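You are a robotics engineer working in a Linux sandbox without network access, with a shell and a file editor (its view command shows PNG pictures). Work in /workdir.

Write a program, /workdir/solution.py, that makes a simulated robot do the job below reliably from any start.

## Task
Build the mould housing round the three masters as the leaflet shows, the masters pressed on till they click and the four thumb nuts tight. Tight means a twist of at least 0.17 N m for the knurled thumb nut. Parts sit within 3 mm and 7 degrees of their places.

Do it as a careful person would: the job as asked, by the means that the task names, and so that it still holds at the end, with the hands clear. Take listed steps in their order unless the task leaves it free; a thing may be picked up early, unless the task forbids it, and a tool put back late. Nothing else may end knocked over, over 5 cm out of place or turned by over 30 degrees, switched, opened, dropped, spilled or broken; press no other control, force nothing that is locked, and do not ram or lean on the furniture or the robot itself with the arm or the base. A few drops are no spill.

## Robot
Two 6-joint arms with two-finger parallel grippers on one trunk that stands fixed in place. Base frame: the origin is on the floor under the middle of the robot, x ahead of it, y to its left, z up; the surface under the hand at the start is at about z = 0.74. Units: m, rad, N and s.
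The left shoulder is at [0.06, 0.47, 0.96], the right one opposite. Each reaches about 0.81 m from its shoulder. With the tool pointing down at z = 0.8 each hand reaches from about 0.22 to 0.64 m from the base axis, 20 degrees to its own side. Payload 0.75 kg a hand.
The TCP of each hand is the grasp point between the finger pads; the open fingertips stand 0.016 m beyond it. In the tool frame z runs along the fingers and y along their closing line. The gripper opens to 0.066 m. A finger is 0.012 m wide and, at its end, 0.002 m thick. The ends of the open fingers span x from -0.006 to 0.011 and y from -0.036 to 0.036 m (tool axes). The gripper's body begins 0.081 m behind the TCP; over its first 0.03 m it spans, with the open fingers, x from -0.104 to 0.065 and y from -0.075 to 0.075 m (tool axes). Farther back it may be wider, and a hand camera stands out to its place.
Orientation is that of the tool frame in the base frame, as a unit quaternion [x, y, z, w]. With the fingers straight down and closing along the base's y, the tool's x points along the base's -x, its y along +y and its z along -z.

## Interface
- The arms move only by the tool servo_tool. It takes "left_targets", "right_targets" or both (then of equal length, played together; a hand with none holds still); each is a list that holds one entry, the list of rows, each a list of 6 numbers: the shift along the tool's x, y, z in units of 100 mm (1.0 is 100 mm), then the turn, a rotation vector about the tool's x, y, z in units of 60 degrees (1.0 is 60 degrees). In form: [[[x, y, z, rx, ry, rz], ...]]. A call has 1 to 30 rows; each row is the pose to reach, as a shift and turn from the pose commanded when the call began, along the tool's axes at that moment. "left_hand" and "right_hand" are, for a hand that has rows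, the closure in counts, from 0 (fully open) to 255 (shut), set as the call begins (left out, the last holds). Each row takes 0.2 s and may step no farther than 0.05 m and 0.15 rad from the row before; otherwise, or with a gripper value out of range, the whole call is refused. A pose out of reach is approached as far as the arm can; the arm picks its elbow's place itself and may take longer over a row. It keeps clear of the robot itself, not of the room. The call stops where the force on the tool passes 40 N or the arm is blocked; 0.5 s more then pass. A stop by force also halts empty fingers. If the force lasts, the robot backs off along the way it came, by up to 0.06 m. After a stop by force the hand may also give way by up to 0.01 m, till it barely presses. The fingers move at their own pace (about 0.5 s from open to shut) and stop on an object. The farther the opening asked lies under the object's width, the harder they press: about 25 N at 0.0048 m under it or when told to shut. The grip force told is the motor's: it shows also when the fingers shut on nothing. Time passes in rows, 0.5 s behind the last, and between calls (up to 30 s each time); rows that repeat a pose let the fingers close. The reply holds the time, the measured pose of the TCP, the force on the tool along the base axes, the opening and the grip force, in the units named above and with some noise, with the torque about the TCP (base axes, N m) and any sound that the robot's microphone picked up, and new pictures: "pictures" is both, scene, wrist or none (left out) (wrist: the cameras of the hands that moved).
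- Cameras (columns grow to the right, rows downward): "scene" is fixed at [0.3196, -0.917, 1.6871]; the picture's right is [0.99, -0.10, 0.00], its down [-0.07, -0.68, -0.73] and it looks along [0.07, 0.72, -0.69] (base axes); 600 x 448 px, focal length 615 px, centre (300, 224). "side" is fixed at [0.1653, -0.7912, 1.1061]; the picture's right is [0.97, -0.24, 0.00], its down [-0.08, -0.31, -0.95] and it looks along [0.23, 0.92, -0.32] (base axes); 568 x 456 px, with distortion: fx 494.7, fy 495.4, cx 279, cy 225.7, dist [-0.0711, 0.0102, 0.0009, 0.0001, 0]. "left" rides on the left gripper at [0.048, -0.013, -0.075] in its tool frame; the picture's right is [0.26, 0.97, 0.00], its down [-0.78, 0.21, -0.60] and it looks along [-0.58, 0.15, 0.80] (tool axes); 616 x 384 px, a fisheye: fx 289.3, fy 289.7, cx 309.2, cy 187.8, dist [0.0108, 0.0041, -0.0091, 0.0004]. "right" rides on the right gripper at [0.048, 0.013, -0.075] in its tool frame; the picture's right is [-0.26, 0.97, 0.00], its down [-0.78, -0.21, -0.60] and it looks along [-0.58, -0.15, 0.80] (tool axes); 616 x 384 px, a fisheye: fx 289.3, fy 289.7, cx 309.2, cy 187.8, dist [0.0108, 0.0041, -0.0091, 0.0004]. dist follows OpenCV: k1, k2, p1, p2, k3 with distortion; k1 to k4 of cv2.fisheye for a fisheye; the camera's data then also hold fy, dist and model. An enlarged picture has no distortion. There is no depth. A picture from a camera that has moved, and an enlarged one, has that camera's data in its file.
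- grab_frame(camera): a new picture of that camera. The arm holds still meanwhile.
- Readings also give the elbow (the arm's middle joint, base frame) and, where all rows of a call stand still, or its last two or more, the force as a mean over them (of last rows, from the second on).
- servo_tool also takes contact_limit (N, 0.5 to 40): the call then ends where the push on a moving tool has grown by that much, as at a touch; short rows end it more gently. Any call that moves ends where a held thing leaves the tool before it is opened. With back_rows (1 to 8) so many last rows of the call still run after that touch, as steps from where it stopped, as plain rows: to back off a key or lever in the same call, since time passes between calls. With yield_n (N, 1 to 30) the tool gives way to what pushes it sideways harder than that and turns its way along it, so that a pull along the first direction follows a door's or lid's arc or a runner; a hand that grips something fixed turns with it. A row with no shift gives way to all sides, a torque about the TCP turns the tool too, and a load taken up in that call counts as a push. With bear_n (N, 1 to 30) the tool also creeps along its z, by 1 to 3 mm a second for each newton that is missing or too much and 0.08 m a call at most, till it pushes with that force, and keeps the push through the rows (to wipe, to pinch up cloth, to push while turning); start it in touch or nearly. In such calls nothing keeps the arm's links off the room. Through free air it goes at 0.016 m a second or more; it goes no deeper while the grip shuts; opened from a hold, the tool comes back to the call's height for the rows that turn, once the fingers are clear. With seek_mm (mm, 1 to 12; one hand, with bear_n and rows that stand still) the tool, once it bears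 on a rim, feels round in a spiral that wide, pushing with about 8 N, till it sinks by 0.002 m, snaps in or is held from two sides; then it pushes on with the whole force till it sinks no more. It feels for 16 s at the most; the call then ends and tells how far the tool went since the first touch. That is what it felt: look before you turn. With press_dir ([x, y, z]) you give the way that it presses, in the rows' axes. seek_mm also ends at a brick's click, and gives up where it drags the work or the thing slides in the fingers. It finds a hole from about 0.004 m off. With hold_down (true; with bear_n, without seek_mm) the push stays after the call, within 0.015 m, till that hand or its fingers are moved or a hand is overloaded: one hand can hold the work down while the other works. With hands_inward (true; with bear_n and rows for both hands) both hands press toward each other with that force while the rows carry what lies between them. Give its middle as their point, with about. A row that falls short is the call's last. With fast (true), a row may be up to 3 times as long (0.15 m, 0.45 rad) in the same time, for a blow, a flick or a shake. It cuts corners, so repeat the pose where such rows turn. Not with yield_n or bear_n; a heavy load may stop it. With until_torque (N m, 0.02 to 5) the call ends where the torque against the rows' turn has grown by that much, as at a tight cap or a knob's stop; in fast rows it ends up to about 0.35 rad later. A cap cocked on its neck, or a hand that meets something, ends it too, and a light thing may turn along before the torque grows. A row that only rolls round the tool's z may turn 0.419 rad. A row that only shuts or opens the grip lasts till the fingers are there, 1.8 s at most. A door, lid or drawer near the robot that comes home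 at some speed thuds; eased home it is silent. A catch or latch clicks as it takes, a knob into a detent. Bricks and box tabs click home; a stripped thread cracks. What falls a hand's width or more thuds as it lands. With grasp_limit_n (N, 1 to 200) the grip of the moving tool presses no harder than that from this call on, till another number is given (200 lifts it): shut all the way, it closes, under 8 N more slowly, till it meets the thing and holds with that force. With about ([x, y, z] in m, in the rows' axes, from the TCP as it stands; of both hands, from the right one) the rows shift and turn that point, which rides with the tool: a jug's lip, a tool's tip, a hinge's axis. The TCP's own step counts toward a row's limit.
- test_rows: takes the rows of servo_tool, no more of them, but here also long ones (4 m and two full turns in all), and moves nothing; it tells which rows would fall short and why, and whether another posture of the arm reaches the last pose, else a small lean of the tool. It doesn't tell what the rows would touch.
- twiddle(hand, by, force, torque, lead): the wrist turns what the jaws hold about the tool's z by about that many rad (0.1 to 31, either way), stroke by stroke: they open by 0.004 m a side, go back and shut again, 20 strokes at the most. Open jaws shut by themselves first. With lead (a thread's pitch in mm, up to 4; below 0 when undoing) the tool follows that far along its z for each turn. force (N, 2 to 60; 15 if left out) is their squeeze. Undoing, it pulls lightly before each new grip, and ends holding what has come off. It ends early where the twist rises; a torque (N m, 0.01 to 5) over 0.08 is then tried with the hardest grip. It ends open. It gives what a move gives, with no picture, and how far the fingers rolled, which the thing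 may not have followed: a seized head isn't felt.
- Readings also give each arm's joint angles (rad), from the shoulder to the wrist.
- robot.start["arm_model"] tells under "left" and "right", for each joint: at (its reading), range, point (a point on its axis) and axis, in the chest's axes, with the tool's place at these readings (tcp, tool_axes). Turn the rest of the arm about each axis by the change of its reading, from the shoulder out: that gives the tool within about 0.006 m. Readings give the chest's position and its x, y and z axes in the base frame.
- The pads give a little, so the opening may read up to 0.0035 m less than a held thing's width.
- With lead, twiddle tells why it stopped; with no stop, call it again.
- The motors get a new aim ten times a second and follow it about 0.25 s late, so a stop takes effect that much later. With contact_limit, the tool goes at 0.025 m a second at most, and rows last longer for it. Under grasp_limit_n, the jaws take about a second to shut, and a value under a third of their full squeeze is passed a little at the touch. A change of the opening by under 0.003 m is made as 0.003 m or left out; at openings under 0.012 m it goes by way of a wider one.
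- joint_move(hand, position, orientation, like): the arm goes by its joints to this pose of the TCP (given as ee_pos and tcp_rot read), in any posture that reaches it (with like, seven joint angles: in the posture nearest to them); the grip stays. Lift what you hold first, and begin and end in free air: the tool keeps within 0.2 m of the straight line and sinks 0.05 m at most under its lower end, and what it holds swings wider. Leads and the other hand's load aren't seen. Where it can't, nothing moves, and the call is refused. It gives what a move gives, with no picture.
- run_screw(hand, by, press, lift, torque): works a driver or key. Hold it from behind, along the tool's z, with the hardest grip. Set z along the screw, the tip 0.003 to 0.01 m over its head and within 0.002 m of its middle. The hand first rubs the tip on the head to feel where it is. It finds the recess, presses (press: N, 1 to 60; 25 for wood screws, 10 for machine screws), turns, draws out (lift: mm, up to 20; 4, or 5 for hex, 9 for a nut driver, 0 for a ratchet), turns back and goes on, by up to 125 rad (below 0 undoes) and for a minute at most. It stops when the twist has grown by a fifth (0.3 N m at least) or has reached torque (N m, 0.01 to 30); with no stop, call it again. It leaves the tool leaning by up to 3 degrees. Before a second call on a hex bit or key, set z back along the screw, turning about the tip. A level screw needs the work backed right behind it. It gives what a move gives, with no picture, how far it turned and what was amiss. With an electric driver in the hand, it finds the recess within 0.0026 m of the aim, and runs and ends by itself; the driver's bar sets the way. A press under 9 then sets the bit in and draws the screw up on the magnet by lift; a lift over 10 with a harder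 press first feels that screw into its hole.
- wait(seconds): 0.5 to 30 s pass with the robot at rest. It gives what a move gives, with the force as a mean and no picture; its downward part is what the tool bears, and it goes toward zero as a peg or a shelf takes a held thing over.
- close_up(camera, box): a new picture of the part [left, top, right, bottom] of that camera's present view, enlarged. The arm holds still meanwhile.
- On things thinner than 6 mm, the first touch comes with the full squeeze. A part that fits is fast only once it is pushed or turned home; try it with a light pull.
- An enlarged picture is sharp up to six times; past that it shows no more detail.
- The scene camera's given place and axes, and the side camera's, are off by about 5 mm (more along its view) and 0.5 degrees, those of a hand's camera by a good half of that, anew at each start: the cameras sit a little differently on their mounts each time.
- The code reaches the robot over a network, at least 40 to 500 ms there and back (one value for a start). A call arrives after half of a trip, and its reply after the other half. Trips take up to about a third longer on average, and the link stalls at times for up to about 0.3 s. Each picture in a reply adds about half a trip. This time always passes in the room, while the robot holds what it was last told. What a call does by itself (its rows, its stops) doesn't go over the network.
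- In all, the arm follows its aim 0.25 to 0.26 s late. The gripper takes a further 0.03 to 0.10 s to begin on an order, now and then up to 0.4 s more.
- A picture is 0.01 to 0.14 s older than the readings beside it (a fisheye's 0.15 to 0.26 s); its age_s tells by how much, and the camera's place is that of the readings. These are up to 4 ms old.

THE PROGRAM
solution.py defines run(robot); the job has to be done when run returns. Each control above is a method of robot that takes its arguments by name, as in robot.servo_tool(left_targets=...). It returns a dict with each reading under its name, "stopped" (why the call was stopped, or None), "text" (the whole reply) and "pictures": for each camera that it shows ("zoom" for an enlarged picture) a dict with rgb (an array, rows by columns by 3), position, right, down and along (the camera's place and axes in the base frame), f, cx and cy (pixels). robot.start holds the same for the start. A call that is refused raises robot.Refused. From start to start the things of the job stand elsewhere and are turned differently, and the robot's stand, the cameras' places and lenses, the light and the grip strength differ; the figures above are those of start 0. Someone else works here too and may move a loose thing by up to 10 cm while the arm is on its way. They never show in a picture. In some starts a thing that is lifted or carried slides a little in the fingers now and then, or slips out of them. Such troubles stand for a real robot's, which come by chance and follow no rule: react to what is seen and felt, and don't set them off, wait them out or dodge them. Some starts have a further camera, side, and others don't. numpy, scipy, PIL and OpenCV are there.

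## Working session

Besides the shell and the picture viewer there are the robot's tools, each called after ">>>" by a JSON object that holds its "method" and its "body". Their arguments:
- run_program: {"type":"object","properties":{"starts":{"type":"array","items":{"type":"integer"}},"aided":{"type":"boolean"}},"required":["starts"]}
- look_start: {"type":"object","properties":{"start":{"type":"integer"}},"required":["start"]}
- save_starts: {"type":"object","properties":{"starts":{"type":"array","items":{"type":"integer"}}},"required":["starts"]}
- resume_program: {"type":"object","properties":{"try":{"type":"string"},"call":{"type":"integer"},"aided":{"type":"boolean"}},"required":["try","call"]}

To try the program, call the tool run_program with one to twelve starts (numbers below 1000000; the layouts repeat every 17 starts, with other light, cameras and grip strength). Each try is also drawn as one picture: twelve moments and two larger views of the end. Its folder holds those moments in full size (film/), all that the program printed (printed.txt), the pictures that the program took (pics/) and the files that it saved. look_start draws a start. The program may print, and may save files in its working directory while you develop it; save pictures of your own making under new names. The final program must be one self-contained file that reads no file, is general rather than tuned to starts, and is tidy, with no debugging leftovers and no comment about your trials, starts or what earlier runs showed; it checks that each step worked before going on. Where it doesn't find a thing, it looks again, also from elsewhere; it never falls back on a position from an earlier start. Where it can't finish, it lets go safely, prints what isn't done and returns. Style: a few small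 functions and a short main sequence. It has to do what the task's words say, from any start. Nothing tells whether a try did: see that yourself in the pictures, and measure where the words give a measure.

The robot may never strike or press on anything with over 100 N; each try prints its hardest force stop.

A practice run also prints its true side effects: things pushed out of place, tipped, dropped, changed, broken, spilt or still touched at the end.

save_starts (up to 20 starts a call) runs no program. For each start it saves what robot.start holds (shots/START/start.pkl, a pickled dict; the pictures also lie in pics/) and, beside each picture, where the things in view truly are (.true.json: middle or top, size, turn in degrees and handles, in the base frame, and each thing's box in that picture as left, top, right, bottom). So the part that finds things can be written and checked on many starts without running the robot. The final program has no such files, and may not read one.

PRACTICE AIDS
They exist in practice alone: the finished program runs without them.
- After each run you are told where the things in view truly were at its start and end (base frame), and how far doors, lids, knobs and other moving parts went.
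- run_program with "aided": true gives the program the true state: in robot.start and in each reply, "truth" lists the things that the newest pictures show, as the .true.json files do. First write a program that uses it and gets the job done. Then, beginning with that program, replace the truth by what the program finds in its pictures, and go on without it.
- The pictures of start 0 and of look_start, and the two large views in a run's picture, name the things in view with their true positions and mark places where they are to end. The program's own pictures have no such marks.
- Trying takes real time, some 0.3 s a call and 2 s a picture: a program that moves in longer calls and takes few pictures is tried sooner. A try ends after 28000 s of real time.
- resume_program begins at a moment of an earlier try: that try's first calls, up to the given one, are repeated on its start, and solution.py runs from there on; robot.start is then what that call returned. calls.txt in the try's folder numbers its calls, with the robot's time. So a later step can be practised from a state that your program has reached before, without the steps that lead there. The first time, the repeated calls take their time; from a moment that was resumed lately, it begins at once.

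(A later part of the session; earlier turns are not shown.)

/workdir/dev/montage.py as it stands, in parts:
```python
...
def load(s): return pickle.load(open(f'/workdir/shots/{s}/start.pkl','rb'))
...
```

View /workdir/out/m0.png

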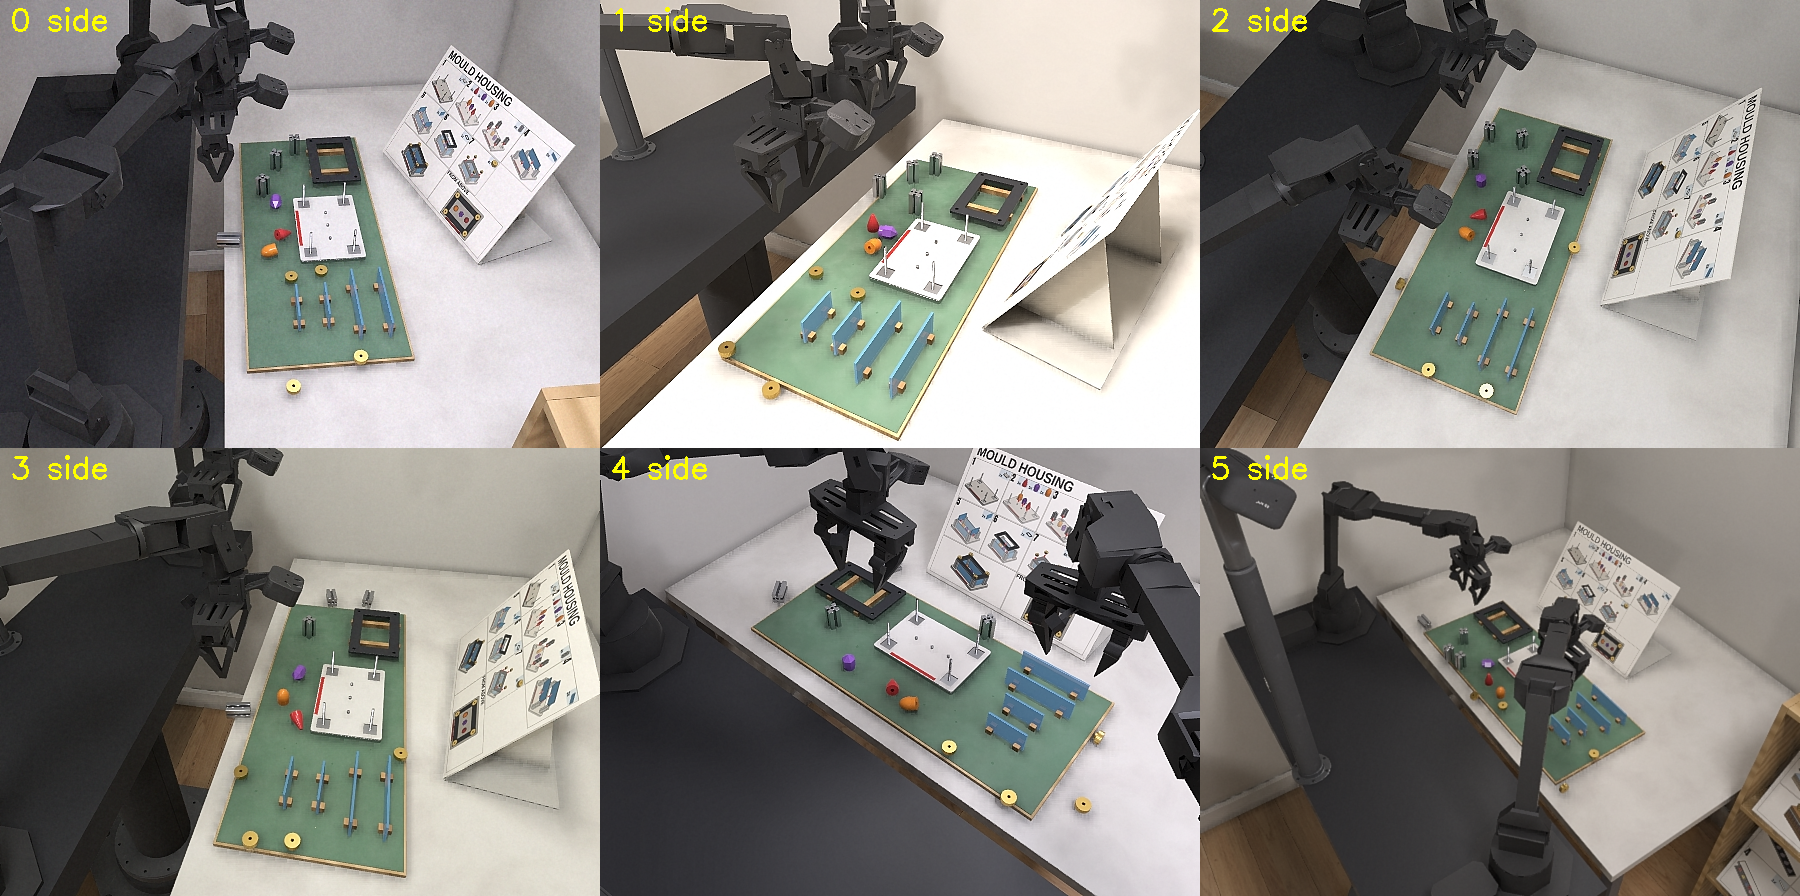

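View /workdir/out/m1.png

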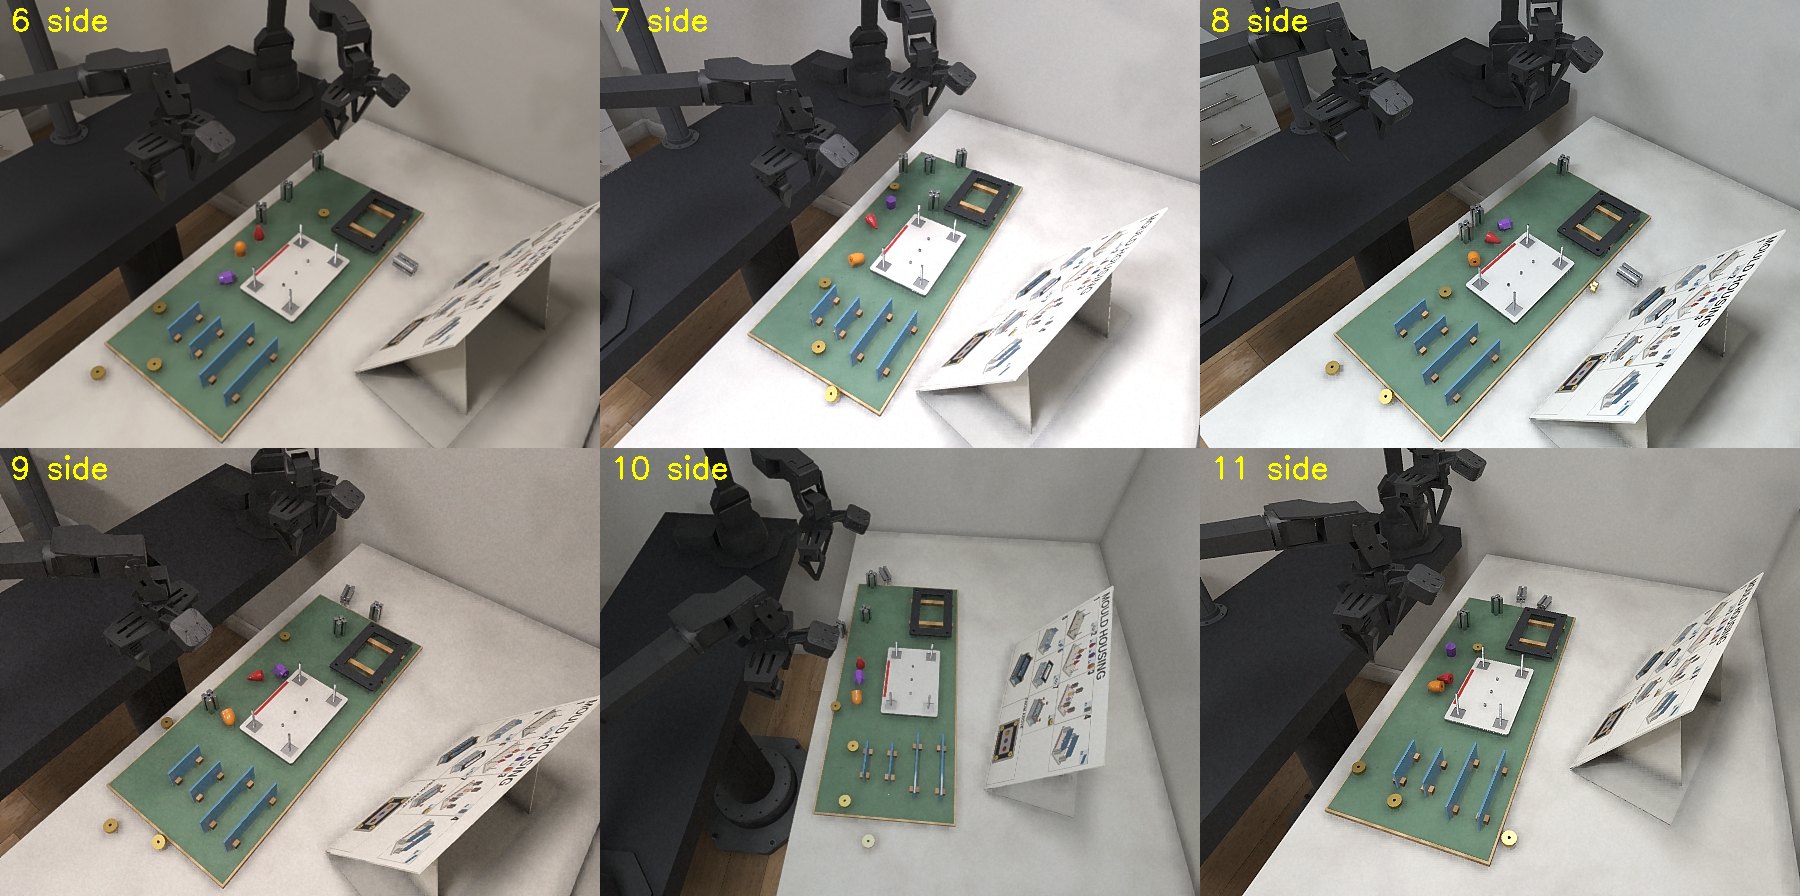

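View /workdir/out/m2.png

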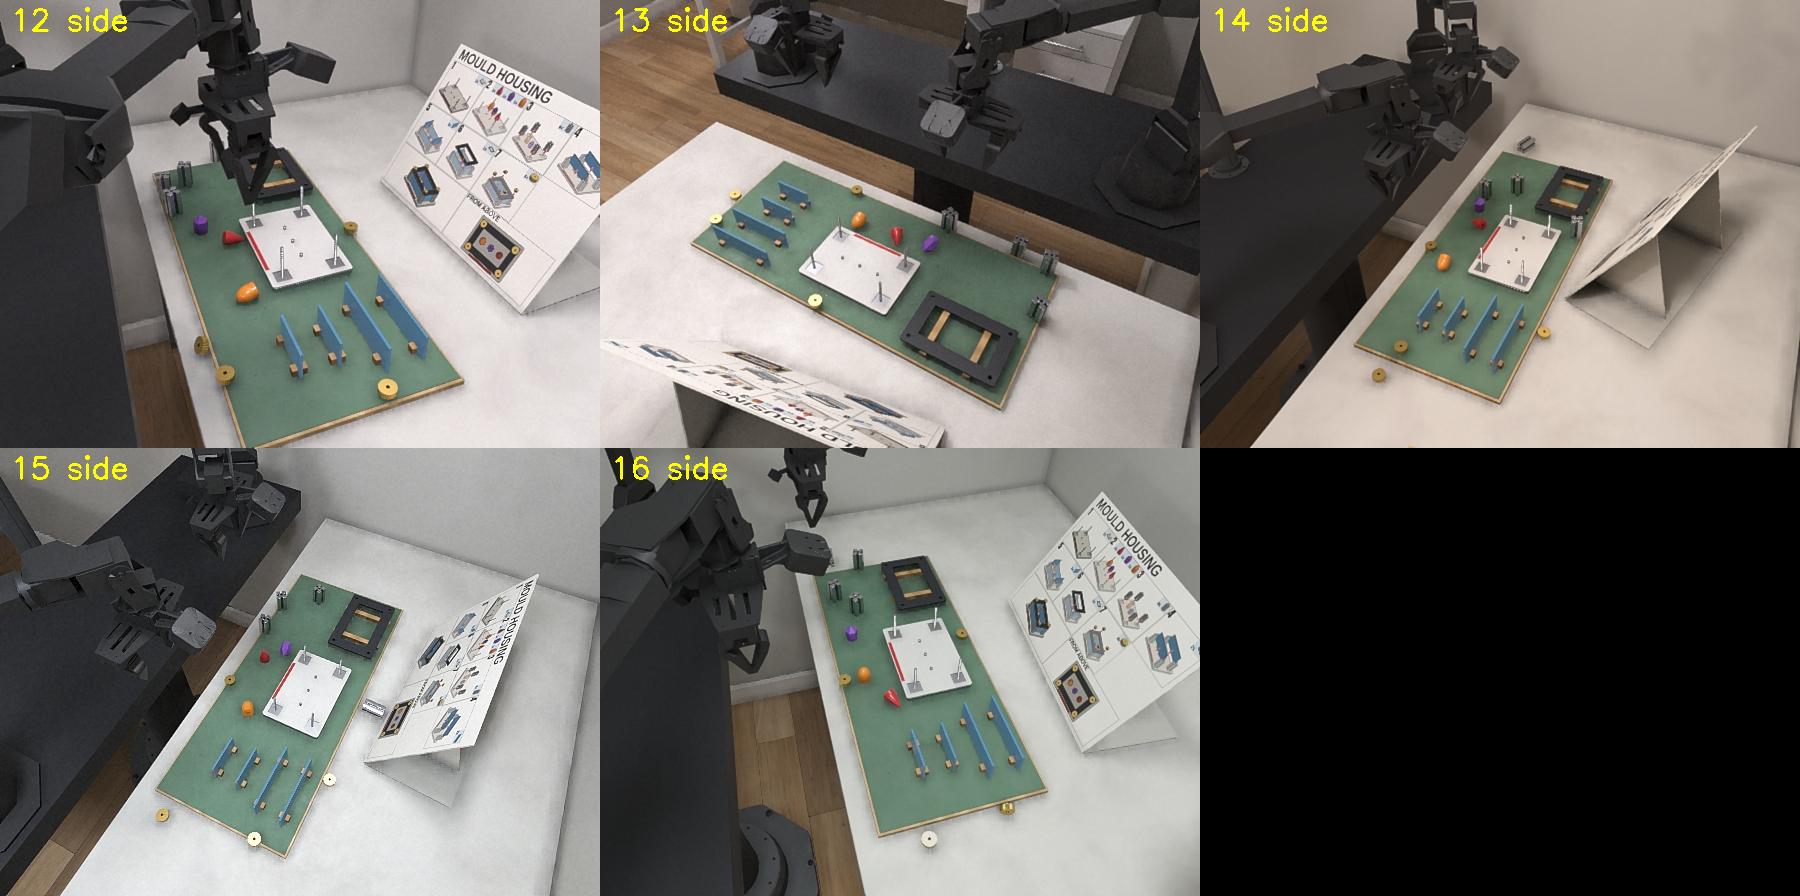

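```bash
cd /workdir; cat > dev/truths.py <<'E'
import json,glob
for s in range(17):
    th={}
    for f in glob.glob(f'/workdir/shots/{s}/pics/*.true.json'):
        for t in json.load(open(f))['things']:
            th[(t['name'],tuple(t['centre']))]=t
    print('---',s,len(th))
    for k in sorted(th):
        t=th[k]
        if 'wall' in k[0] and not ('long' in k[0] and t['centre'][0]>0.53): continue
        print('  ',k[0].split()[-2]+k[0].split()[-1][0],t['centre'],t['yaw'],t['tilt'],{a:b for a,b in t.items() if a not in('name','centre','yaw','tilt','box','size','foot_top_z')} or '')
E
python3 dev/truths.py
```

```text
--- 0 16
   clampf [0.51, 0.27, 0.766] -90.0 0 
   thumbn [0.364, -0.339, 0.746] -122.0 0 
   thumbn [0.38, -0.097, 0.757] 117.0 0 
   thumbn [0.441, -0.086, 0.757] -24.0 0 
   thumbn [0.487, -0.296, 0.757] 159.0 0 
   acrylicw [0.55, -0.185, 0.773] -90.0 0 
   eggm [0.339, -0.024, 0.762] -140.0 105 
   crystalm [0.363, 0.125, 0.762] -96.0 90 
   conem [0.375, 0.028, 0.759] -31.0 108 
   cornerp [0.256, 0.027, 0.752] 28.0 90 
   cornerp [0.337, 0.173, 0.775] -44.0 0 
   cornerp [0.373, 0.266, 0.775] -26.0 0 
   cornerp [0.422, 0.323, 0.775] -89.0 0 
--- 1 16
   clampf [0.51, 0.27, 0.766] -90.0 0 
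   thumbn [0.293, -0.291, 0.757] -63.0 0 
   thumbn [0.314, -0.087, 0.757] 47.0 0 
   thumbn [0.392, -0.314, 0.746] 167.0 0 
   thumbn [0.408, -0.102, 0.757] 157.0 0 
   acrylicw [0.55, -0.185, 0.773] -90.0 0 
   eggm [0.37, 0.024, 0.763] 86.0 105 
   crystalm [0.375, 0.07, 0.762] 11.0 90 
   conem [0.335, 0.08, 0.769] -90.0 0 
   cornerp [0.287, 0.195, 0.775] -82.0 0 
   cornerp [0.325, 0.279, 0.775] 40.0 0 
   cornerp [0.357, 0.334, 0.775] -176.0 0 
   cornerp [0.384, 0.172, 0.775] 95.0 0 
--- 2 16
   clampf [0.56, 0.37, 0.766] -90.0 0 
   thumbn [0.327, -0.051, 0.751] -61.0 55 
   thumbn [0.457, -0.188, 0.757] -139.0 0 
   thumbn [0.571, -0.184, 0.757] -155.0 0 
   thumbn [0.634, 0.153, 0.757] 147.0 0 
   acrylicw [0.545, -0.085, 0.773] -90.0 0 
   acrylicw [0.6, -0.085, 0.773] -90.0 0 
   eggm [0.406, 0.103, 0.762] -168.0 105 
   crystalm [0.385, 0.24, 0.769] -90.0 0 
   conem [0.412, 0.154, 0.759] 145.0 108 
   cornerp [0.349, 0.282, 0.775] -162.0 0 
   cornerp [0.353, 0.373, 0.775] 99.0 0 
   cornerp [0.433, 0.38, 0.775] 40.0 0 
   cornerp [0.473, 0.277, 0.775] -123.0 0 
--- 3 16
   clampf [0.56, 0.27, 0.766] -90.0 0 
   thumbn [0.347, -0.17, 0.757] -142.0 0 
   thumbn [0.394, -0.289, 0.757] -1.0 0 
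   thumbn [0.459, -0.281, 0.757] 32.0 0 
   thumbn [0.623, -0.083, 0.757] -76.0 0 
   acrylicw [0.545, -0.185, 0.773] -90.0 0 
   acrylicw [0.6, -0.185, 0.773] -90.0 0 
   eggm [0.385, 0.02, 0.768] -90.0 0 
   crystalm [0.403, 0.095, 0.762] -105.0 90 
   conem [0.426, -0.035, 0.759] -97.0 108 
   cornerp [0.301, -0.02, 0.752] -173.0 90 
   cornerp [0.403, 0.249, 0.775] -35.0 0 
   cornerp [0.438, 0.421, 0.752] -166.0 90 
   cornerp [0.535, 0.431, 0.752] -7.0 90 
--- 4 16
   clampf [0.51, 0.32, 0.766] -90.0 0 
   thumbn [0.287, -0.204, 0.757] 175.0 0 
   thumbn [0.303, -0.075, 0.757] -11.0 0 
   thumbn [0.358, -0.301, 0.746] -40.0 0 
   thumbn [0.493, -0.261, 0.752] -180.0 90 
   acrylicw [0.55, -0.135, 0.773] -90.0 0 
   eggm [0.331, 0.038, 0.762] 150.0 105 
   crystalm [0.335, 0.19, 0.769] -90.0 0 
   conem [0.348, 0.091, 0.759] 101.0 108 
   cornerp [0.401, 0.466, 0.752] -58.0 90 
   cornerp [0.402, 0.297, 0.775] 162.0 0 
   cornerp [0.58, 0.033, 0.775] -32.0 0 
   cornerp [0.628, 0.333, 0.752] -20.0 90 
--- 5 16
   clampf [0.51, 0.27, 0.766] -90.0 0 
   thumbn [0.275, 0.06, 0.749] 131.0 34 
   thumbn [0.293, -0.321, 0.752] 179.0 90 
   thumbn [0.315, -0.022, 0.757] -150.0 0 
   thumbn [0.416, -0.287, 0.757] -134.0 0 
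   acrylicw [0.55, -0.185, 0.773] -90.0 0 
   eggm [0.335, 0.02, 0.768] -90.0 0 
   crystalm [0.371, 0.137, 0.762] -35.0 90 
   conem [0.335, 0.08, 0.769] -90.0 0 
   cornerp [0.292, 0.23, 0.775] 177.0 0 
   cornerp [0.304, 0.182, 0.775] -175.0 0 
   cornerp [0.311, 0.42, 0.752] -179.0 90 
   cornerp [0.367, 0.268, 0.775] 154.0 0 
--- 6 16
   clampf [0.51, 0.27, 0.766] -90.0 0 
   thumbn [0.315, -0.188, 0.757] -8.0 0 
   thumbn [0.328, -0.344, 0.746] -24.0 0 
   thumbn [0.402, -0.276, 0.757] -37.0 0 
   thumbn [0.408, 0.222, 0.757] 136.0 0 
   acrylicw [0.55, -0.185, 0.773] -90.0 0 
   eggm [0.335, 0.02, 0.768] -90.0 0 
   crystalm [0.367, -0.053, 0.762] 56.0 90 
   conem [0.335, 0.08, 0.769] -90.0 0 
   cornerp [0.291, 0.358, 0.775] 57.0 0 
   cornerp [0.303, 0.218, 0.775] 106.0 0 
   cornerp [0.306, 0.123, 0.775] 128.0 0 
   cornerp [0.63, 0.208, 0.752] 84.0 90 
--- 7 16
   clampf [0.51, 0.27, 0.766] -90.0 0 
   thumbn [0.309, 0.199, 0.757] -159.0 0 
   thumbn [0.346, -0.135, 0.757] -144.0 0 
   thumbn [0.426, -0.258, 0.757] -173.0 0 
   thumbn [0.497, -0.311, 0.749] -92.0 32 
   acrylicw [0.55, -0.185, 0.773] -90.0 0 
   eggm [0.366, -0.047, 0.762] 96.0 105 
   crystalm [0.335, 0.14, 0.769] -90.0 0 
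   conem [0.332, 0.064, 0.759] 34.0 108 
   cornerp [0.288, 0.277, 0.775] 122.0 0 
   cornerp [0.35, 0.307, 0.775] -128.0 0 
   cornerp [0.408, 0.375, 0.775] 46.0 0 
   cornerp [0.425, 0.189, 0.775] -69.0 0 
--- 8 16
   clampf [0.51, 0.27, 0.766] -90.0 0 
   thumbn [0.344, -0.342, 0.746] -92.0 0 
   thumbn [0.385, -0.096, 0.757] -150.0 0 
   thumbn [0.461, -0.31, 0.749] 8.0 26 
   thumbn [0.598, 0.12, 0.752] 98.0 90 
   acrylicw [0.55, -0.185, 0.773] -90.0 0 
   eggm [0.366, 0.006, 0.762] 113.0 105 
   crystalm [0.354, 0.125, 0.762] 62.0 90 
   conem [0.362, 0.074, 0.759] 85.0 108 
   cornerp [0.294, 0.094, 0.775] -17.0 0 
   cornerp [0.311, 0.04, 0.775] 80.0 0 
   cornerp [0.336, 0.364, 0.775] 101.0 0 
   cornerp [0.637, 0.194, 0.752] -94.0 90 
--- 9 16
   clampf [0.51, 0.27, 0.766] -90.0 0 
   thumbn [0.272, -0.134, 0.746] 119.0 0 
   thumbn [0.317, 0.197, 0.757] -25.0 0 
   thumbn [0.356, -0.345, 0.746] 52.0 0 
   thumbn [0.446, -0.31, 0.749] -3.0 29 
   acrylicw [0.55, -0.185, 0.773] -90.0 0 
   eggm [0.372, -0.053, 0.762] -58.0 105 
   crystalm [0.373, 0.11, 0.762] 171.0 90 
   conem [0.34, 0.063, 0.759] 161.0 108 
   cornerp [0.321, -0.052, 0.775] -5.0 0 
   cornerp [0.345, 0.418, 0.752] 17.0 90 
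   cornerp [0.407, 0.29, 0.775] -119.0 0 
   cornerp [0.442, 0.396, 0.764] -91.0 0 
--- 10 16
   clampf [0.61, 0.32, 0.766] -90.0 0 
   thumbn [0.393, 0.001, 0.757] -31.0 0 
   thumbn [0.45, -0.098, 0.757] 81.0 0 
   thumbn [0.451, -0.222, 0.757] 158.0 0 
   thumbn [0.509, -0.295, 0.746] 7.0 0 
   acrylicw [0.595, -0.135, 0.773] -90.0 0 
   acrylicw [0.65, -0.135, 0.773] -90.0 0 
   eggm [0.441, 0.027, 0.763] -76.0 105 
   crystalm [0.438, 0.085, 0.762] -78.0 90 
   conem [0.435, 0.13, 0.769] -90.0 0 
   cornerp [0.365, 0.237, 0.764] 160.0 0 
   cornerp [0.429, 0.287, 0.775] 68.0 0 
   cornerp [0.429, 0.422, 0.775] 147.0 0 
   cornerp [0.463, 0.471, 0.752] -153.0 90 
--- 11 16
   clampf [0.51, 0.27, 0.766] -90.0 0 
   thumbn [0.303, -0.213, 0.757] 1.0 0 
   thumbn [0.391, 0.171, 0.757] 41.0 0 
   thumbn [0.397, -0.253, 0.757] -65.0 0 
   thumbn [0.601, -0.25, 0.746] -10.0 0 
   acrylicw [0.55, -0.185, 0.773] -90.0 0 
   eggm [0.349, 0.02, 0.762] 151.0 105 
   crystalm [0.335, 0.14, 0.769] -90.0 0 
   conem [0.355, 0.051, 0.759] -124.0 108 
   cornerp [0.325, 0.248, 0.775] 75.0 0 
   cornerp [0.384, 0.332, 0.775] 51.0 0 
   cornerp [0.422, 0.433, 0.752] -171.0 90 
   cornerp [0.493, 0.41, 0.752] -100.0 90 
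--- 12 16
   clampf [0.51, 0.32, 0.766] -90.0 0 
   thumbn [0.277, -0.072, 0.751] -72.0 59 
   thumbn [0.292, -0.14, 0.757] -5.0 0 
   thumbn [0.478, -0.234, 0.757] -139.0 0 
   thumbn [0.582, 0.098, 0.757] 22.0 0 
   acrylicw [0.55, -0.135, 0.773] -90.0 0 
   eggm [0.36, -0.005, 0.762] 157.0 105 
   crystalm [0.335, 0.19, 0.769] -90.0 0 
   conem [0.381, 0.139, 0.759] 55.0 108 
   cornerp [0.297, 0.329, 0.775] -15.0 0 
   cornerp [0.302, 0.266, 0.775] -163.0 0 
   cornerp [0.342, 0.355, 0.775] -112.0 0 
   cornerp [0.429, 0.446, 0.764] 114.0 0 
--- 13 16
   clampf [0.51, 0.27, 0.766] -90.0 0 
   thumbn [0.294, -0.083, 0.757] -63.0 0 
   thumbn [0.434, -0.316, 0.746] 172.0 0 
   thumbn [0.517, -0.289, 0.757] -34.0 0 
   thumbn [0.575, 0.012, 0.757] -48.0 0 
   acrylicw [0.55, -0.185, 0.773] -90.0 0 
   eggm [0.374, -0.027, 0.762] 34.0 105 
   crystalm [0.355, 0.13, 0.762] -9.0 90 
   conem [0.369, 0.063, 0.759] 89.0 108 
   cornerp [0.272, 0.288, 0.764] 180.0 0 
   cornerp [0.286, 0.14, 0.775] -114.0 0 
   cornerp [0.288, 0.353, 0.775] -162.0 0 
   cornerp [0.396, 0.37, 0.775] 160.0 0 
--- 14 16
   clampf [0.51, 0.32, 0.766] -90.0 0 
   thumbn [0.296, 0.03, 0.757] -81.0 0 
   thumbn [0.367, -0.288, 0.746] -144.0 0 
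   thumbn [0.376, -0.226, 0.757] -16.0 0 
   thumbn [0.6, -0.079, 0.746] -168.0 0 
   acrylicw [0.55, -0.135, 0.773] -90.0 0 
   eggm [0.347, -0.008, 0.762] -111.0 105 
   crystalm [0.335, 0.19, 0.769] -90.0 0 
   conem [0.355, 0.139, 0.759] -144.0 108 
   cornerp [0.328, 0.239, 0.775] -3.0 0 
   cornerp [0.333, 0.478, 0.752] -17.0 90 
   cornerp [0.39, 0.284, 0.775] 69.0 0 
   cornerp [0.566, 0.198, 0.775] 108.0 0 
--- 15 16
   clampf [0.51, 0.27, 0.766] -90.0 0 
   thumbn [0.294, -0.013, 0.757] -48.0 0 
   thumbn [0.332, -0.335, 0.746] 42.0 0 
   thumbn [0.518, -0.297, 0.757] -37.0 0 
   thumbn [0.598, -0.125, 0.746] -158.0 0 
   acrylicw [0.55, -0.185, 0.773] -90.0 0 
   eggm [0.367, -0.058, 0.763] 123.0 105 
   crystalm [0.371, 0.119, 0.762] -75.0 90 
   conem [0.335, 0.08, 0.769] -90.0 0 
   cornerp [0.294, 0.159, 0.775] -172.0 0 
   cornerp [0.296, 0.246, 0.775] -145.0 0 
   cornerp [0.373, 0.308, 0.775] -110.0 0 
   cornerp [0.62, 0.068, 0.752] -92.0 90 
--- 16 16
   clampf [0.61, 0.32, 0.766] -90.0 0 
   thumbn [0.396, 0.071, 0.757] -5.0 0 
   thumbn [0.462, -0.276, 0.746] 132.0 0 
   thumbn [0.602, -0.262, 0.752] -17.0 90 
   thumbn [0.666, 0.129, 0.757] -105.0 0 
   acrylicw [0.595, -0.135, 0.773] -90.0 0 
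   acrylicw [0.65, -0.135, 0.773] -90.0 0 
   eggm [0.435, 0.07, 0.768] -90.0 0 
   crystalm [0.435, 0.19, 0.769] -90.0 0 
   conem [0.478, -0.001, 0.759] -63.0 108 
   cornerp [0.425, 0.325, 0.775] 106.0 0 
   cornerp [0.435, 0.482, 0.752] -99.0 90 
   cornerp [0.463, 0.266, 0.775] 27.0 0 
   cornerp [0.502, 0.424, 0.775] -18.0 0 
```

```bash
cd /workdir; cat > solution.py <<'E'
import numpy as np, cv2
from scipy.spatial.transform import Rotation as Rot

def run(robot):
    print([m for m in dir(robot) if not m.startswith('_')])
    r=robot.close_up(camera='left', box=[185,245,395,384]); print(r['text']); print({k:(v if k!='rgb' else v.shape) for k,v in r['pictures']['zoom'].items()})
    r=robot.close_up(camera='side', box=[370,100,568,250])
    r=robot.close_up(camera='scene', box=[280,180,390,270])
    r=robot.close_up(camera='side', box=[280,205,390,285])
    r=robot.close_up(camera='scene', box=[250,185,320,265])
    # move left hand up, look at the leaflet
    rows=[[-0.02*i,0,0,0,0,0] for i in range(1,6)]
    r=robot.servo_tool(left_targets=[rows]); print(r['text']); print(r.keys())
    rows=[[-0.1*i,0,0,0,-0.03*i,0] for i in range(1,11)]
    r=robot.servo_tool(left_targets=[rows],pictures='wrist'); print(r['text'])
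    r=robot.close_up(camera='left', box=[170,100,450,384])
    r=robot.test_rows(left_targets=[[[0,0,1,0,0,0],[-3,0,1,0,0,0],[-5,0,1,0,0,0]]]); print(r)
E
```

```text
(no output)
```

>>> {"method": "run_program", "body": {"starts": [0], "aided": true}}

```text
start 0: the program ran to its end; ended at 7 s after 9 calls; force stops 0; side effects: none; picture: runs/002_start0/film.png
truly, at the start (base frame, m): slotted corner post middle [0.373, 0.266, 0.775], turned -26.0 degrees; slotted corner post middle [0.422, 0.323, 0.775], turned -89.0 degrees; slotted corner post middle [0.337, 0.173, 0.775], turned -44.0 degrees; slotted corner post middle [0.256, 0.027, 0.752], turned 28.0 degrees; long acrylic wall middle [0.55, -0.185, 0.773], turned -90.0 degrees; long acrylic wall middle [0.495, -0.185, 0.773], turned -90.0 degrees; short acrylic wall middle [0.44, -0.185, 0.773], turned -90.0 degrees; short acrylic wall middle [0.385, -0.185, 0.773], turned -90.0 degrees; black clamp frame middle [0.51, 0.27, 0.766], turned -90.0 degrees; orange egg master middle [0.339, -0.024, 0.762], turned -140.0 degrees; purple crystal master middle [0.363, 0.125, 0.762], turned -96.0 degrees; red cone master middle [0.375, 0.028, 0.759], turned -31.0 degrees; knurled thumb nut middle [0.441, -0.086, 0.757], turned -24.0 degrees; knurled thumb nut middle [0.38, -0.097, 0.757], turned 117.0 degrees; knurled thumb nut middle [0.487, -0.296, 0.757], turned 159.0 degrees; knurled thumb nut middle [0.364, -0.339, 0.746], turned -122.0 degrees
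truly, at the end (base frame, m): slotted corner post middle [0.373, 0.266, 0.775], turned -26.0 degrees; slotted corner post middle [0.422, 0.323, 0.775], turned -89.0 degrees; slotted corner post middle [0.337, 0.173, 0.775], turned -44.0 degrees; slotted corner post middle [0.256, 0.027, 0.752], turned 28.0 degrees; long acrylic wall middle [0.55, -0.185, 0.773], turned -90.0 degrees; long acrylic wall middle [0.495, -0.185, 0.773], turned -90.0 degrees; short acrylic wall middle [0.44, -0.185, 0.773], turned -90.0 degrees; short acrylic wall middle [0.385, -0.185, 0.773], turned -90.0 degrees; black clamp frame middle [0.51, 0.27, 0.766], turned -90.0 degrees; orange egg master middle [0.339, -0.024, 0.762], turned -140.0 degrees; purple crystal master middle [0.363, 0.125, 0.762], turned -96.0 degrees; red cone master middle [0.375, 0.028, 0.759], turned -31.0 degrees; knurled thumb nut middle [0.441, -0.086, 0.757], turned -24.0 degrees; knurled thumb nut middle [0.38, -0.097, 0.757], turned 117.0 degrees; knurled thumb nut middle [0.487, -0.296, 0.757], turned 159.0 degrees; knurled thumb nut middle [0.364, -0.339, 0.746], turned -122.0 degrees
 no clear posture reaches the last pose from here)', 'truth': [{'name': 'slotted corner post', 'centre': [0.373, 0.266, 0.775], 'size': [0.024, 0.024, 0.048], 'yaw': -26.0, 'tilt': 0, 'foot_top_z': [0.751, 0.799]}, {'name': 'slotted corner post', 'centre': [0.422, 0.323, 0.775], 'size': [0.024, 0.024, 0.048], 'yaw': -89.0, 'tilt': 0, 'foot_top_z': [0.751, 0.799]}, {'name': 'slotted corner post', 'centre': [0.337, 0.173, 0.775], 'size': [0.024, 0.024, 0.048], 'yaw': -44.0, 'tilt': 0, 'foot_top_z': [0.751, 0.799]}, {'name': 'slotted corner post', 'centre': [0.256, 0.027, 0.752], 'size': [0.024, 0.024, 0.048], 'yaw': 28.0, 'tilt':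 90, 'foot_top_z': [0.74, 0.764]}, {'name': 'long acrylic wall', 'centre': [0.55, -0.185, 0.773], 'size': [0.136, 0.004, 0.044], 'yaw': -90.0, 'tilt': 0, 'foot_top_z': [0.751, 0.795]}, {'name': 'long acrylic wall', 'centre': [0.495, -0.185, 0.773], 'size': [0.136, 0.004, 0.044], 'yaw': -90.0, 'tilt': 0, 'foot_top_z': [0.751, 0.795]}, {'name': 'short acrylic wall', 'centre': [0.44, -0.185, 0.773], 'size': [0.076, 0.004, 0.044], 'yaw': -90.0, 'tilt': 0, 'foot_top_z': [0.751, 0.795]}, {'name': 'short acrylic wall', 'centre': [0.385, -0.185, 0.773], 'size': [0.076, 0.004, 0.044], 'yaw': -90.0, 'tilt': 0, 'foot_top_z': [0.751, 0.795]}, {'name': 'black clamp frame', 'centre': [0.51, 0.27, 0.766], 'size': [0.174, 0.114, 0.006], 'yaw': -90.0, 'tilt': 0, 'foot_top_z': [0.763, 0.769]}, {'name': 'orange egg master', 'centre': [0.339, -0.024, 0.762], 'size': [0.026, 0.026, 0.034], 'yaw': -140.0, 'tilt': 105, 'foot_top_z': [0.744, 0.781]}, {'name': 'purple crystal master', 'centre': [0.363, 0.125, 0.762], 'size': [0.023, 0.026, 0.036], 'yaw': -96.0, 'tilt': 90, 'foot_top_z': [0.751, 0.774]}, {'name': 'red cone master', 'centre': [0.375, 0.028, 0.759], 'size': [0.024, 0.024, 0.036], 'yaw': -31.0, 'tilt': 108, 'foot_top_z': [0.738, 0.78]}, {'name': 'knurled thumb nut', 'centre': [0.441, -0.086, 0.757], 'size': [0.025, 0.025, 0.013], 'yaw': -24.0, 'tilt': 0, 'foot_top_z': [0.751, 0.764]}, {'name': 'knurled thumb nut', 'centre': [0.38, -0.097, 0.757], 'size': [0.025, 0.025, 0.013], 'yaw': 117.0, 'tilt': 0, 'foot_top_z': [0.751, 0.764]}, {'name': 'knurled thumb nut', 'centre': [0.487, -0.296, 0.757], 'size': [0.025, 0.025, 0.013], 'yaw': 159.0, 'tilt': 0, 'foot_top_z': [0.751, 0.764]}, {'name': 'knurled thumb nut', 'centre': [0.364, -0.339, 0.746], 'size': [0.025, 0.025, 0.013], 'yaw': -122.0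, 'tilt': 0, 'foot_top_z': [0.74, 0.753]}], 'pictures': {}}
```

```bash
cd /workdir; ls runs runs/002_start0 runs/002_start0/*/; cut -c1-600 runs/002_start0/printed.txt; cat runs/002_start0/calls.txt | cut -c1-300
```

```text
runs:
002_start0

runs/002_start0:
calls.txt
film
film.png
pics
printed.txt
solution.py

runs/002_start0/film/:
00_0s.png
01_0s.png
02_0s.png
03_6s.png
04_6s.png
05_6s.png
06_6s.png
07_6s.png
08_6s.png
09_7s.png
10_7s.png
11_7s.png

runs/002_start0/pics/:
000_left.json
000_left.png
000_right.json
000_right.png
000_scene.json
000_scene.png
000_side.json
000_side.png
001_zoom.json
001_zoom.png
002_zoom.json
002_zoom.png
003_zoom.json
003_zoom.png
004_zoom.json
004_zoom.png
005_zoom.json
005_zoom.png
007_left.json
007_left.png
009_zoom.json
009_zoom.png
['Refused', 'start']
2.34 times; it has an f, cx and cy of its own
{'position': array([0.2349, 0.0453, 1.1542]), 'right': array([-0.2503,  0.968 ,  0.0204]), 'down': array([0.7839, 0.1902, 0.5911]), 'along': array([ 0.5683,  0.1639, -0.8064]), 'f': 676.5, 'cx': 370.4, 'cy': -52.2, 'age_s': 0.175, 'rgb': (616, 616, 3)}
time: 3.4
left_ee_pos: [0.2886, 0.0596, 1.0797]
left_tcp_rot: [0.002, 1.0, 0.01, -0.004]
left_force: [-5.0, 6.3, -5.3]
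left_moment: [-0.06, 0.03, 0.08]
left_width: 0.066
left_finger_force: 0.1
left_joint angles: [1.063, 0.447, 0.0, 0.873, -0.002, 1.843, 1.058]
left_elbow: [0.1489, 0.3099, 1.205]
right_ee_pos: [0.2603, -0.1256, 1.0792]
right_tcp_rot: [-0.003, 1.0, -0.01, -0.005]
right_force: [-0.3, -1.4, -0.6]
right_moment: [0.06, -0.06, -0.02]
right_width: 0.066
right_finger_force: 0.0
right_joint angles: [1.044, 0.154, 0.0, 1.312, 0.0, 1.7, 1.038]
right_elbow: [0.113, -0.3799, 1.2469]
left joints allow a turn about the tool's z of: [4.014, -1.92]
chest position: [0.0, -0.0001, 0.9602]
chest axes: [[1.0, 0.0, 0.0], [0.0, 1.0, 0.0], [0.0, 0.0, 1.0]]
dict_keys(['stopped', 'text', 'time', 'left_ee_pos', 'left_tcp_rot', 'left_force', 'left_moment', 'left_width', 'left_finger_force', 'left_joint angles', 'left_elbow', 'right_ee_pos', 'right_tcp_rot', 'right_force', 'right_moment', 'right_width', 'right_finger_force', 'right_joint angles', 'right_elbow', "left joints allow a turn about the tool's z of", 'chest position', 'chest axes', 'truth', 'pictures'])
time: 6.1
left_ee_pos: [0.3902, 0.0594, 1.0791]
left_tcp_rot: [0.006, 0.989, 0.008, 0.147]
left_force: [-7.3, 9.0, -5.3]
left_moment: [0.0, 0.12, 0.07]
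left_width: 0.066
left_finger_force: 0.1
left_joint angles: [0.988, 0.548, 0.0, 0.733, -0.253, 1.702, 0.923]
left_elbow: [0.174, 0.2969, 1.1848]
right_ee_pos: [0.2603, -0.1256, 1.0792]
right_tcp_rot: [-0.003, 1.0, -0.01, -0.005]
right_force: [-0.5, -1.7, -1.1]
right_moment: [0.05, -0.03, 0.0]
right_width: 0.066
right_finger_force: 0.0
right_joint angles: [1.044, 0.154, 0.0, 1.312, 0.0, 1.7, 1.038]
right_elbow: [0.113, -0.3799, 1.2469]
left joints allow a turn about the tool's z of: [3.84, -2.094]
chest position: [0.0, -0.0001, 0.9602]
chest axes: [[1.0, 0.0, 0.0], [0.0, 1.0, 0.0], [0.0, 0.0, 1.0]]
{'stopped': None, 'text': 'left hand would fall short: row 2, 3 (row 2: the arm is stretched; short by 0.225 m and 0.0 rad; no clear posture reaches the last pose from here)', 'left hand would fall short': 'row 2, 3 (row 2: the arm is stretched; short by 0.225 m and 0.0 rad; no clear posture reaches the last pose from here)', 'truth': [{'name': 'slotted corner post', 'centre': [0.373, 0.266, 0.775], 'size': [0.024, 0.024, 0.048], 'yaw': -26.0, 'tilt': 0, 'foot_top_z': [0.751, 0.799]}, {'name': 'slotted corner post', 'centre': [0.422, 0.323, 0.775], 'size': [0.024, 0.024, 0.048], 'yaw': -89.0, 
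1 0.1 s close_up
2 0.5 s close_up
3 0.8 s close_up
4 1.2 s close_up
5 1.5 s close_up
6 3.4 s servo_tool
7 6.1 s servo_tool
8 6.5 s close_up
9 6.8 s test_rows
```

View /workdir/runs/002_start0/pics/001_zoom.png

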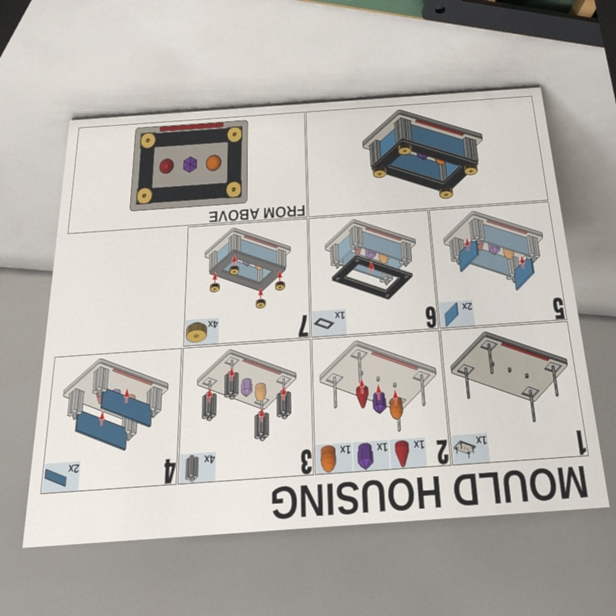

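View /workdir/runs/002_start0/pics/009_zoom.png

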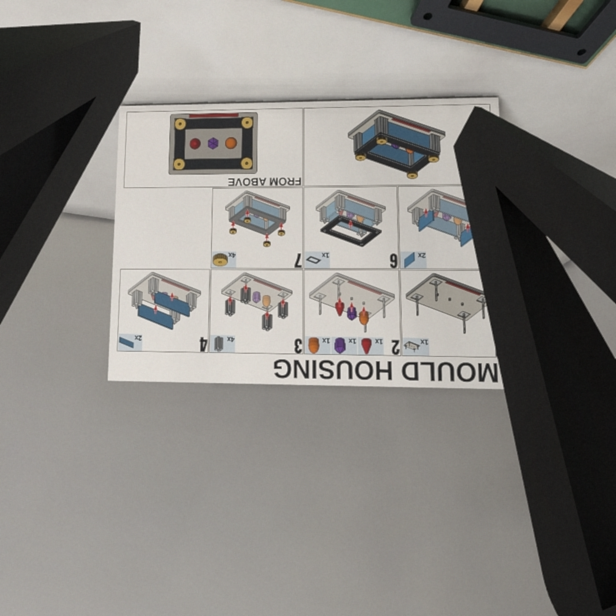

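View /workdir/runs/002_start0/pics/003_zoom.png

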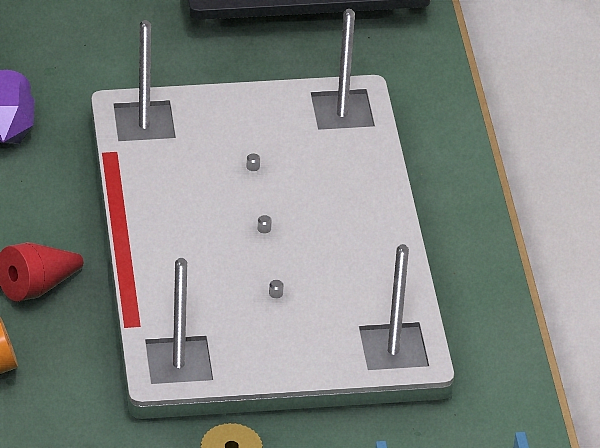

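View /workdir/runs/002_start0/pics/004_zoom.png

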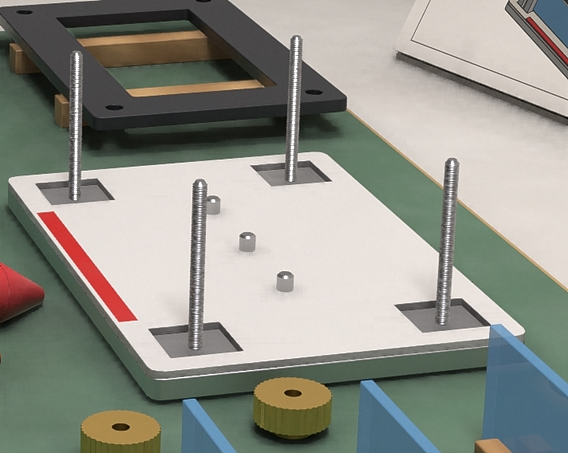

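View /workdir/runs/002_start0/film.png

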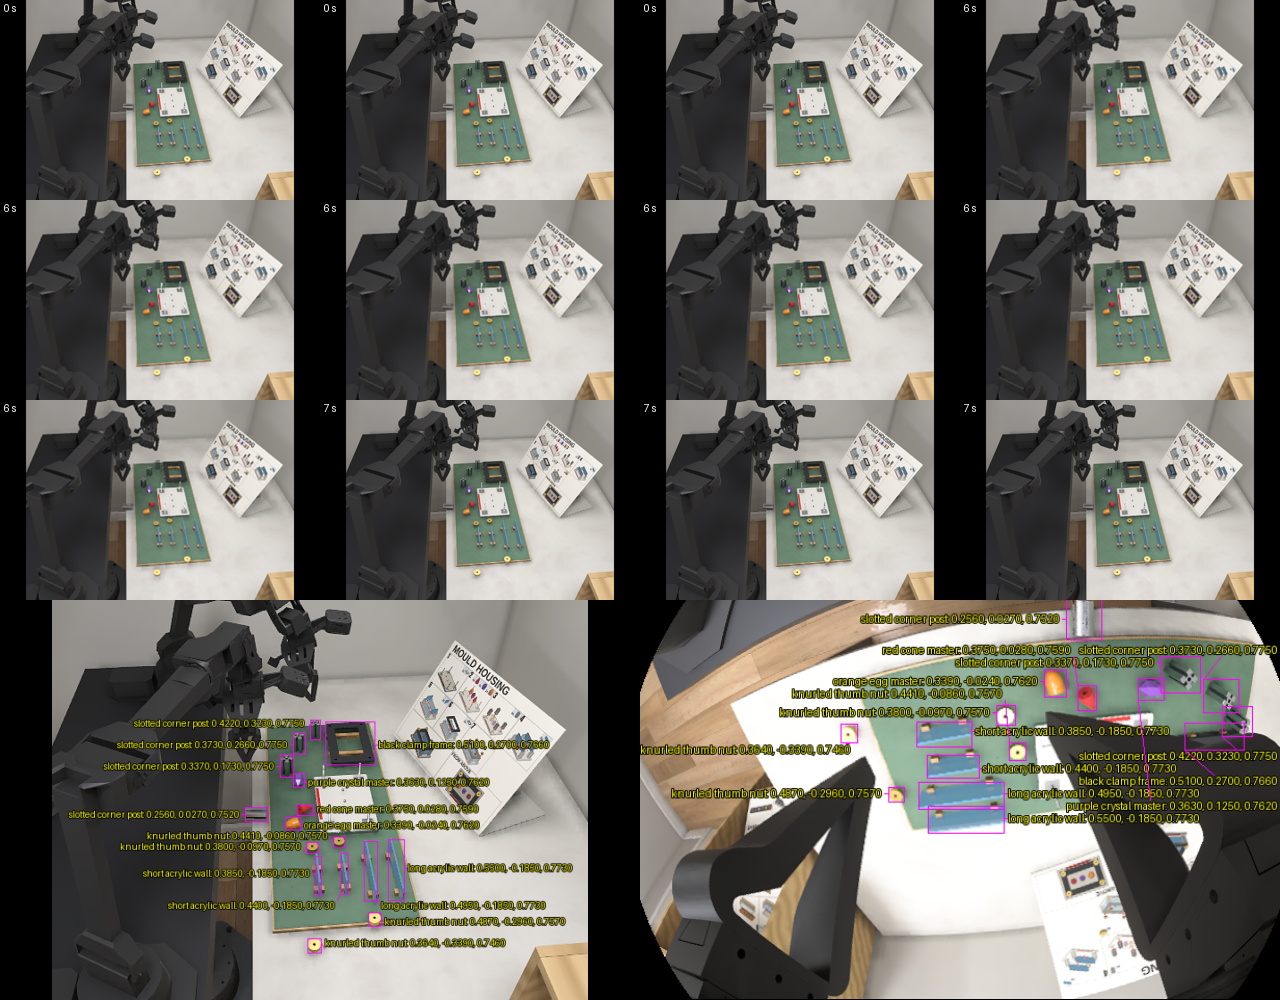

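```bash
cd /workdir; cat > solution.py <<'E'
import numpy as np, cv2
def run(robot):
    for b in ([200,250,290,300],[290,250,380,300],[190,300,250,375],[240,300,300,375],[290,300,350,375],[330,300,390,375]):
        r=robot.close_up(camera='left', box=b); print(r['text'])
    for b in ([210,45,280,115],[310,70,400,130],[330,160,410,235],[155,65,195,105]):
        r=robot.close_up(camera='left', box=b); print(r['text'])
    for b in ([265,115,335,180],[400,0,460,50],[380,60,450,115]):
        r=robot.close_up(camera='right', box=b); print(r['text'])
    for b in ([195,190,295,285],[300,260,460,350],[320,360,380,410]):
        r=robot.close_up(camera='side', box=b); print(r['text'])
E
cat > dev/leaf.py <<'E'
import pickle, numpy as np, cv2, sys
ims=[]
for s in range(17):
    st=pickle.load(open(f'/workdir/shots/{s}/start.pkl','rb'))
    im=st['pictures']['left']['rgb'].copy()
    cv2.putText(im,str(s),(10,30),0,1,(255,255,0),2)
    ims.append(im)
ims.append(np.zeros_like(ims[0]))
for k in range(2):
    m=np.vstack([np.hstack(ims[9*k+3*r:9*k+3*r+3]) for r in range(3)])
    cv2.imwrite(f'/workdir/out/m{k}.png',m[...,::-1])
E
python3 dev/leaf.py
```

```text
(no output)
```

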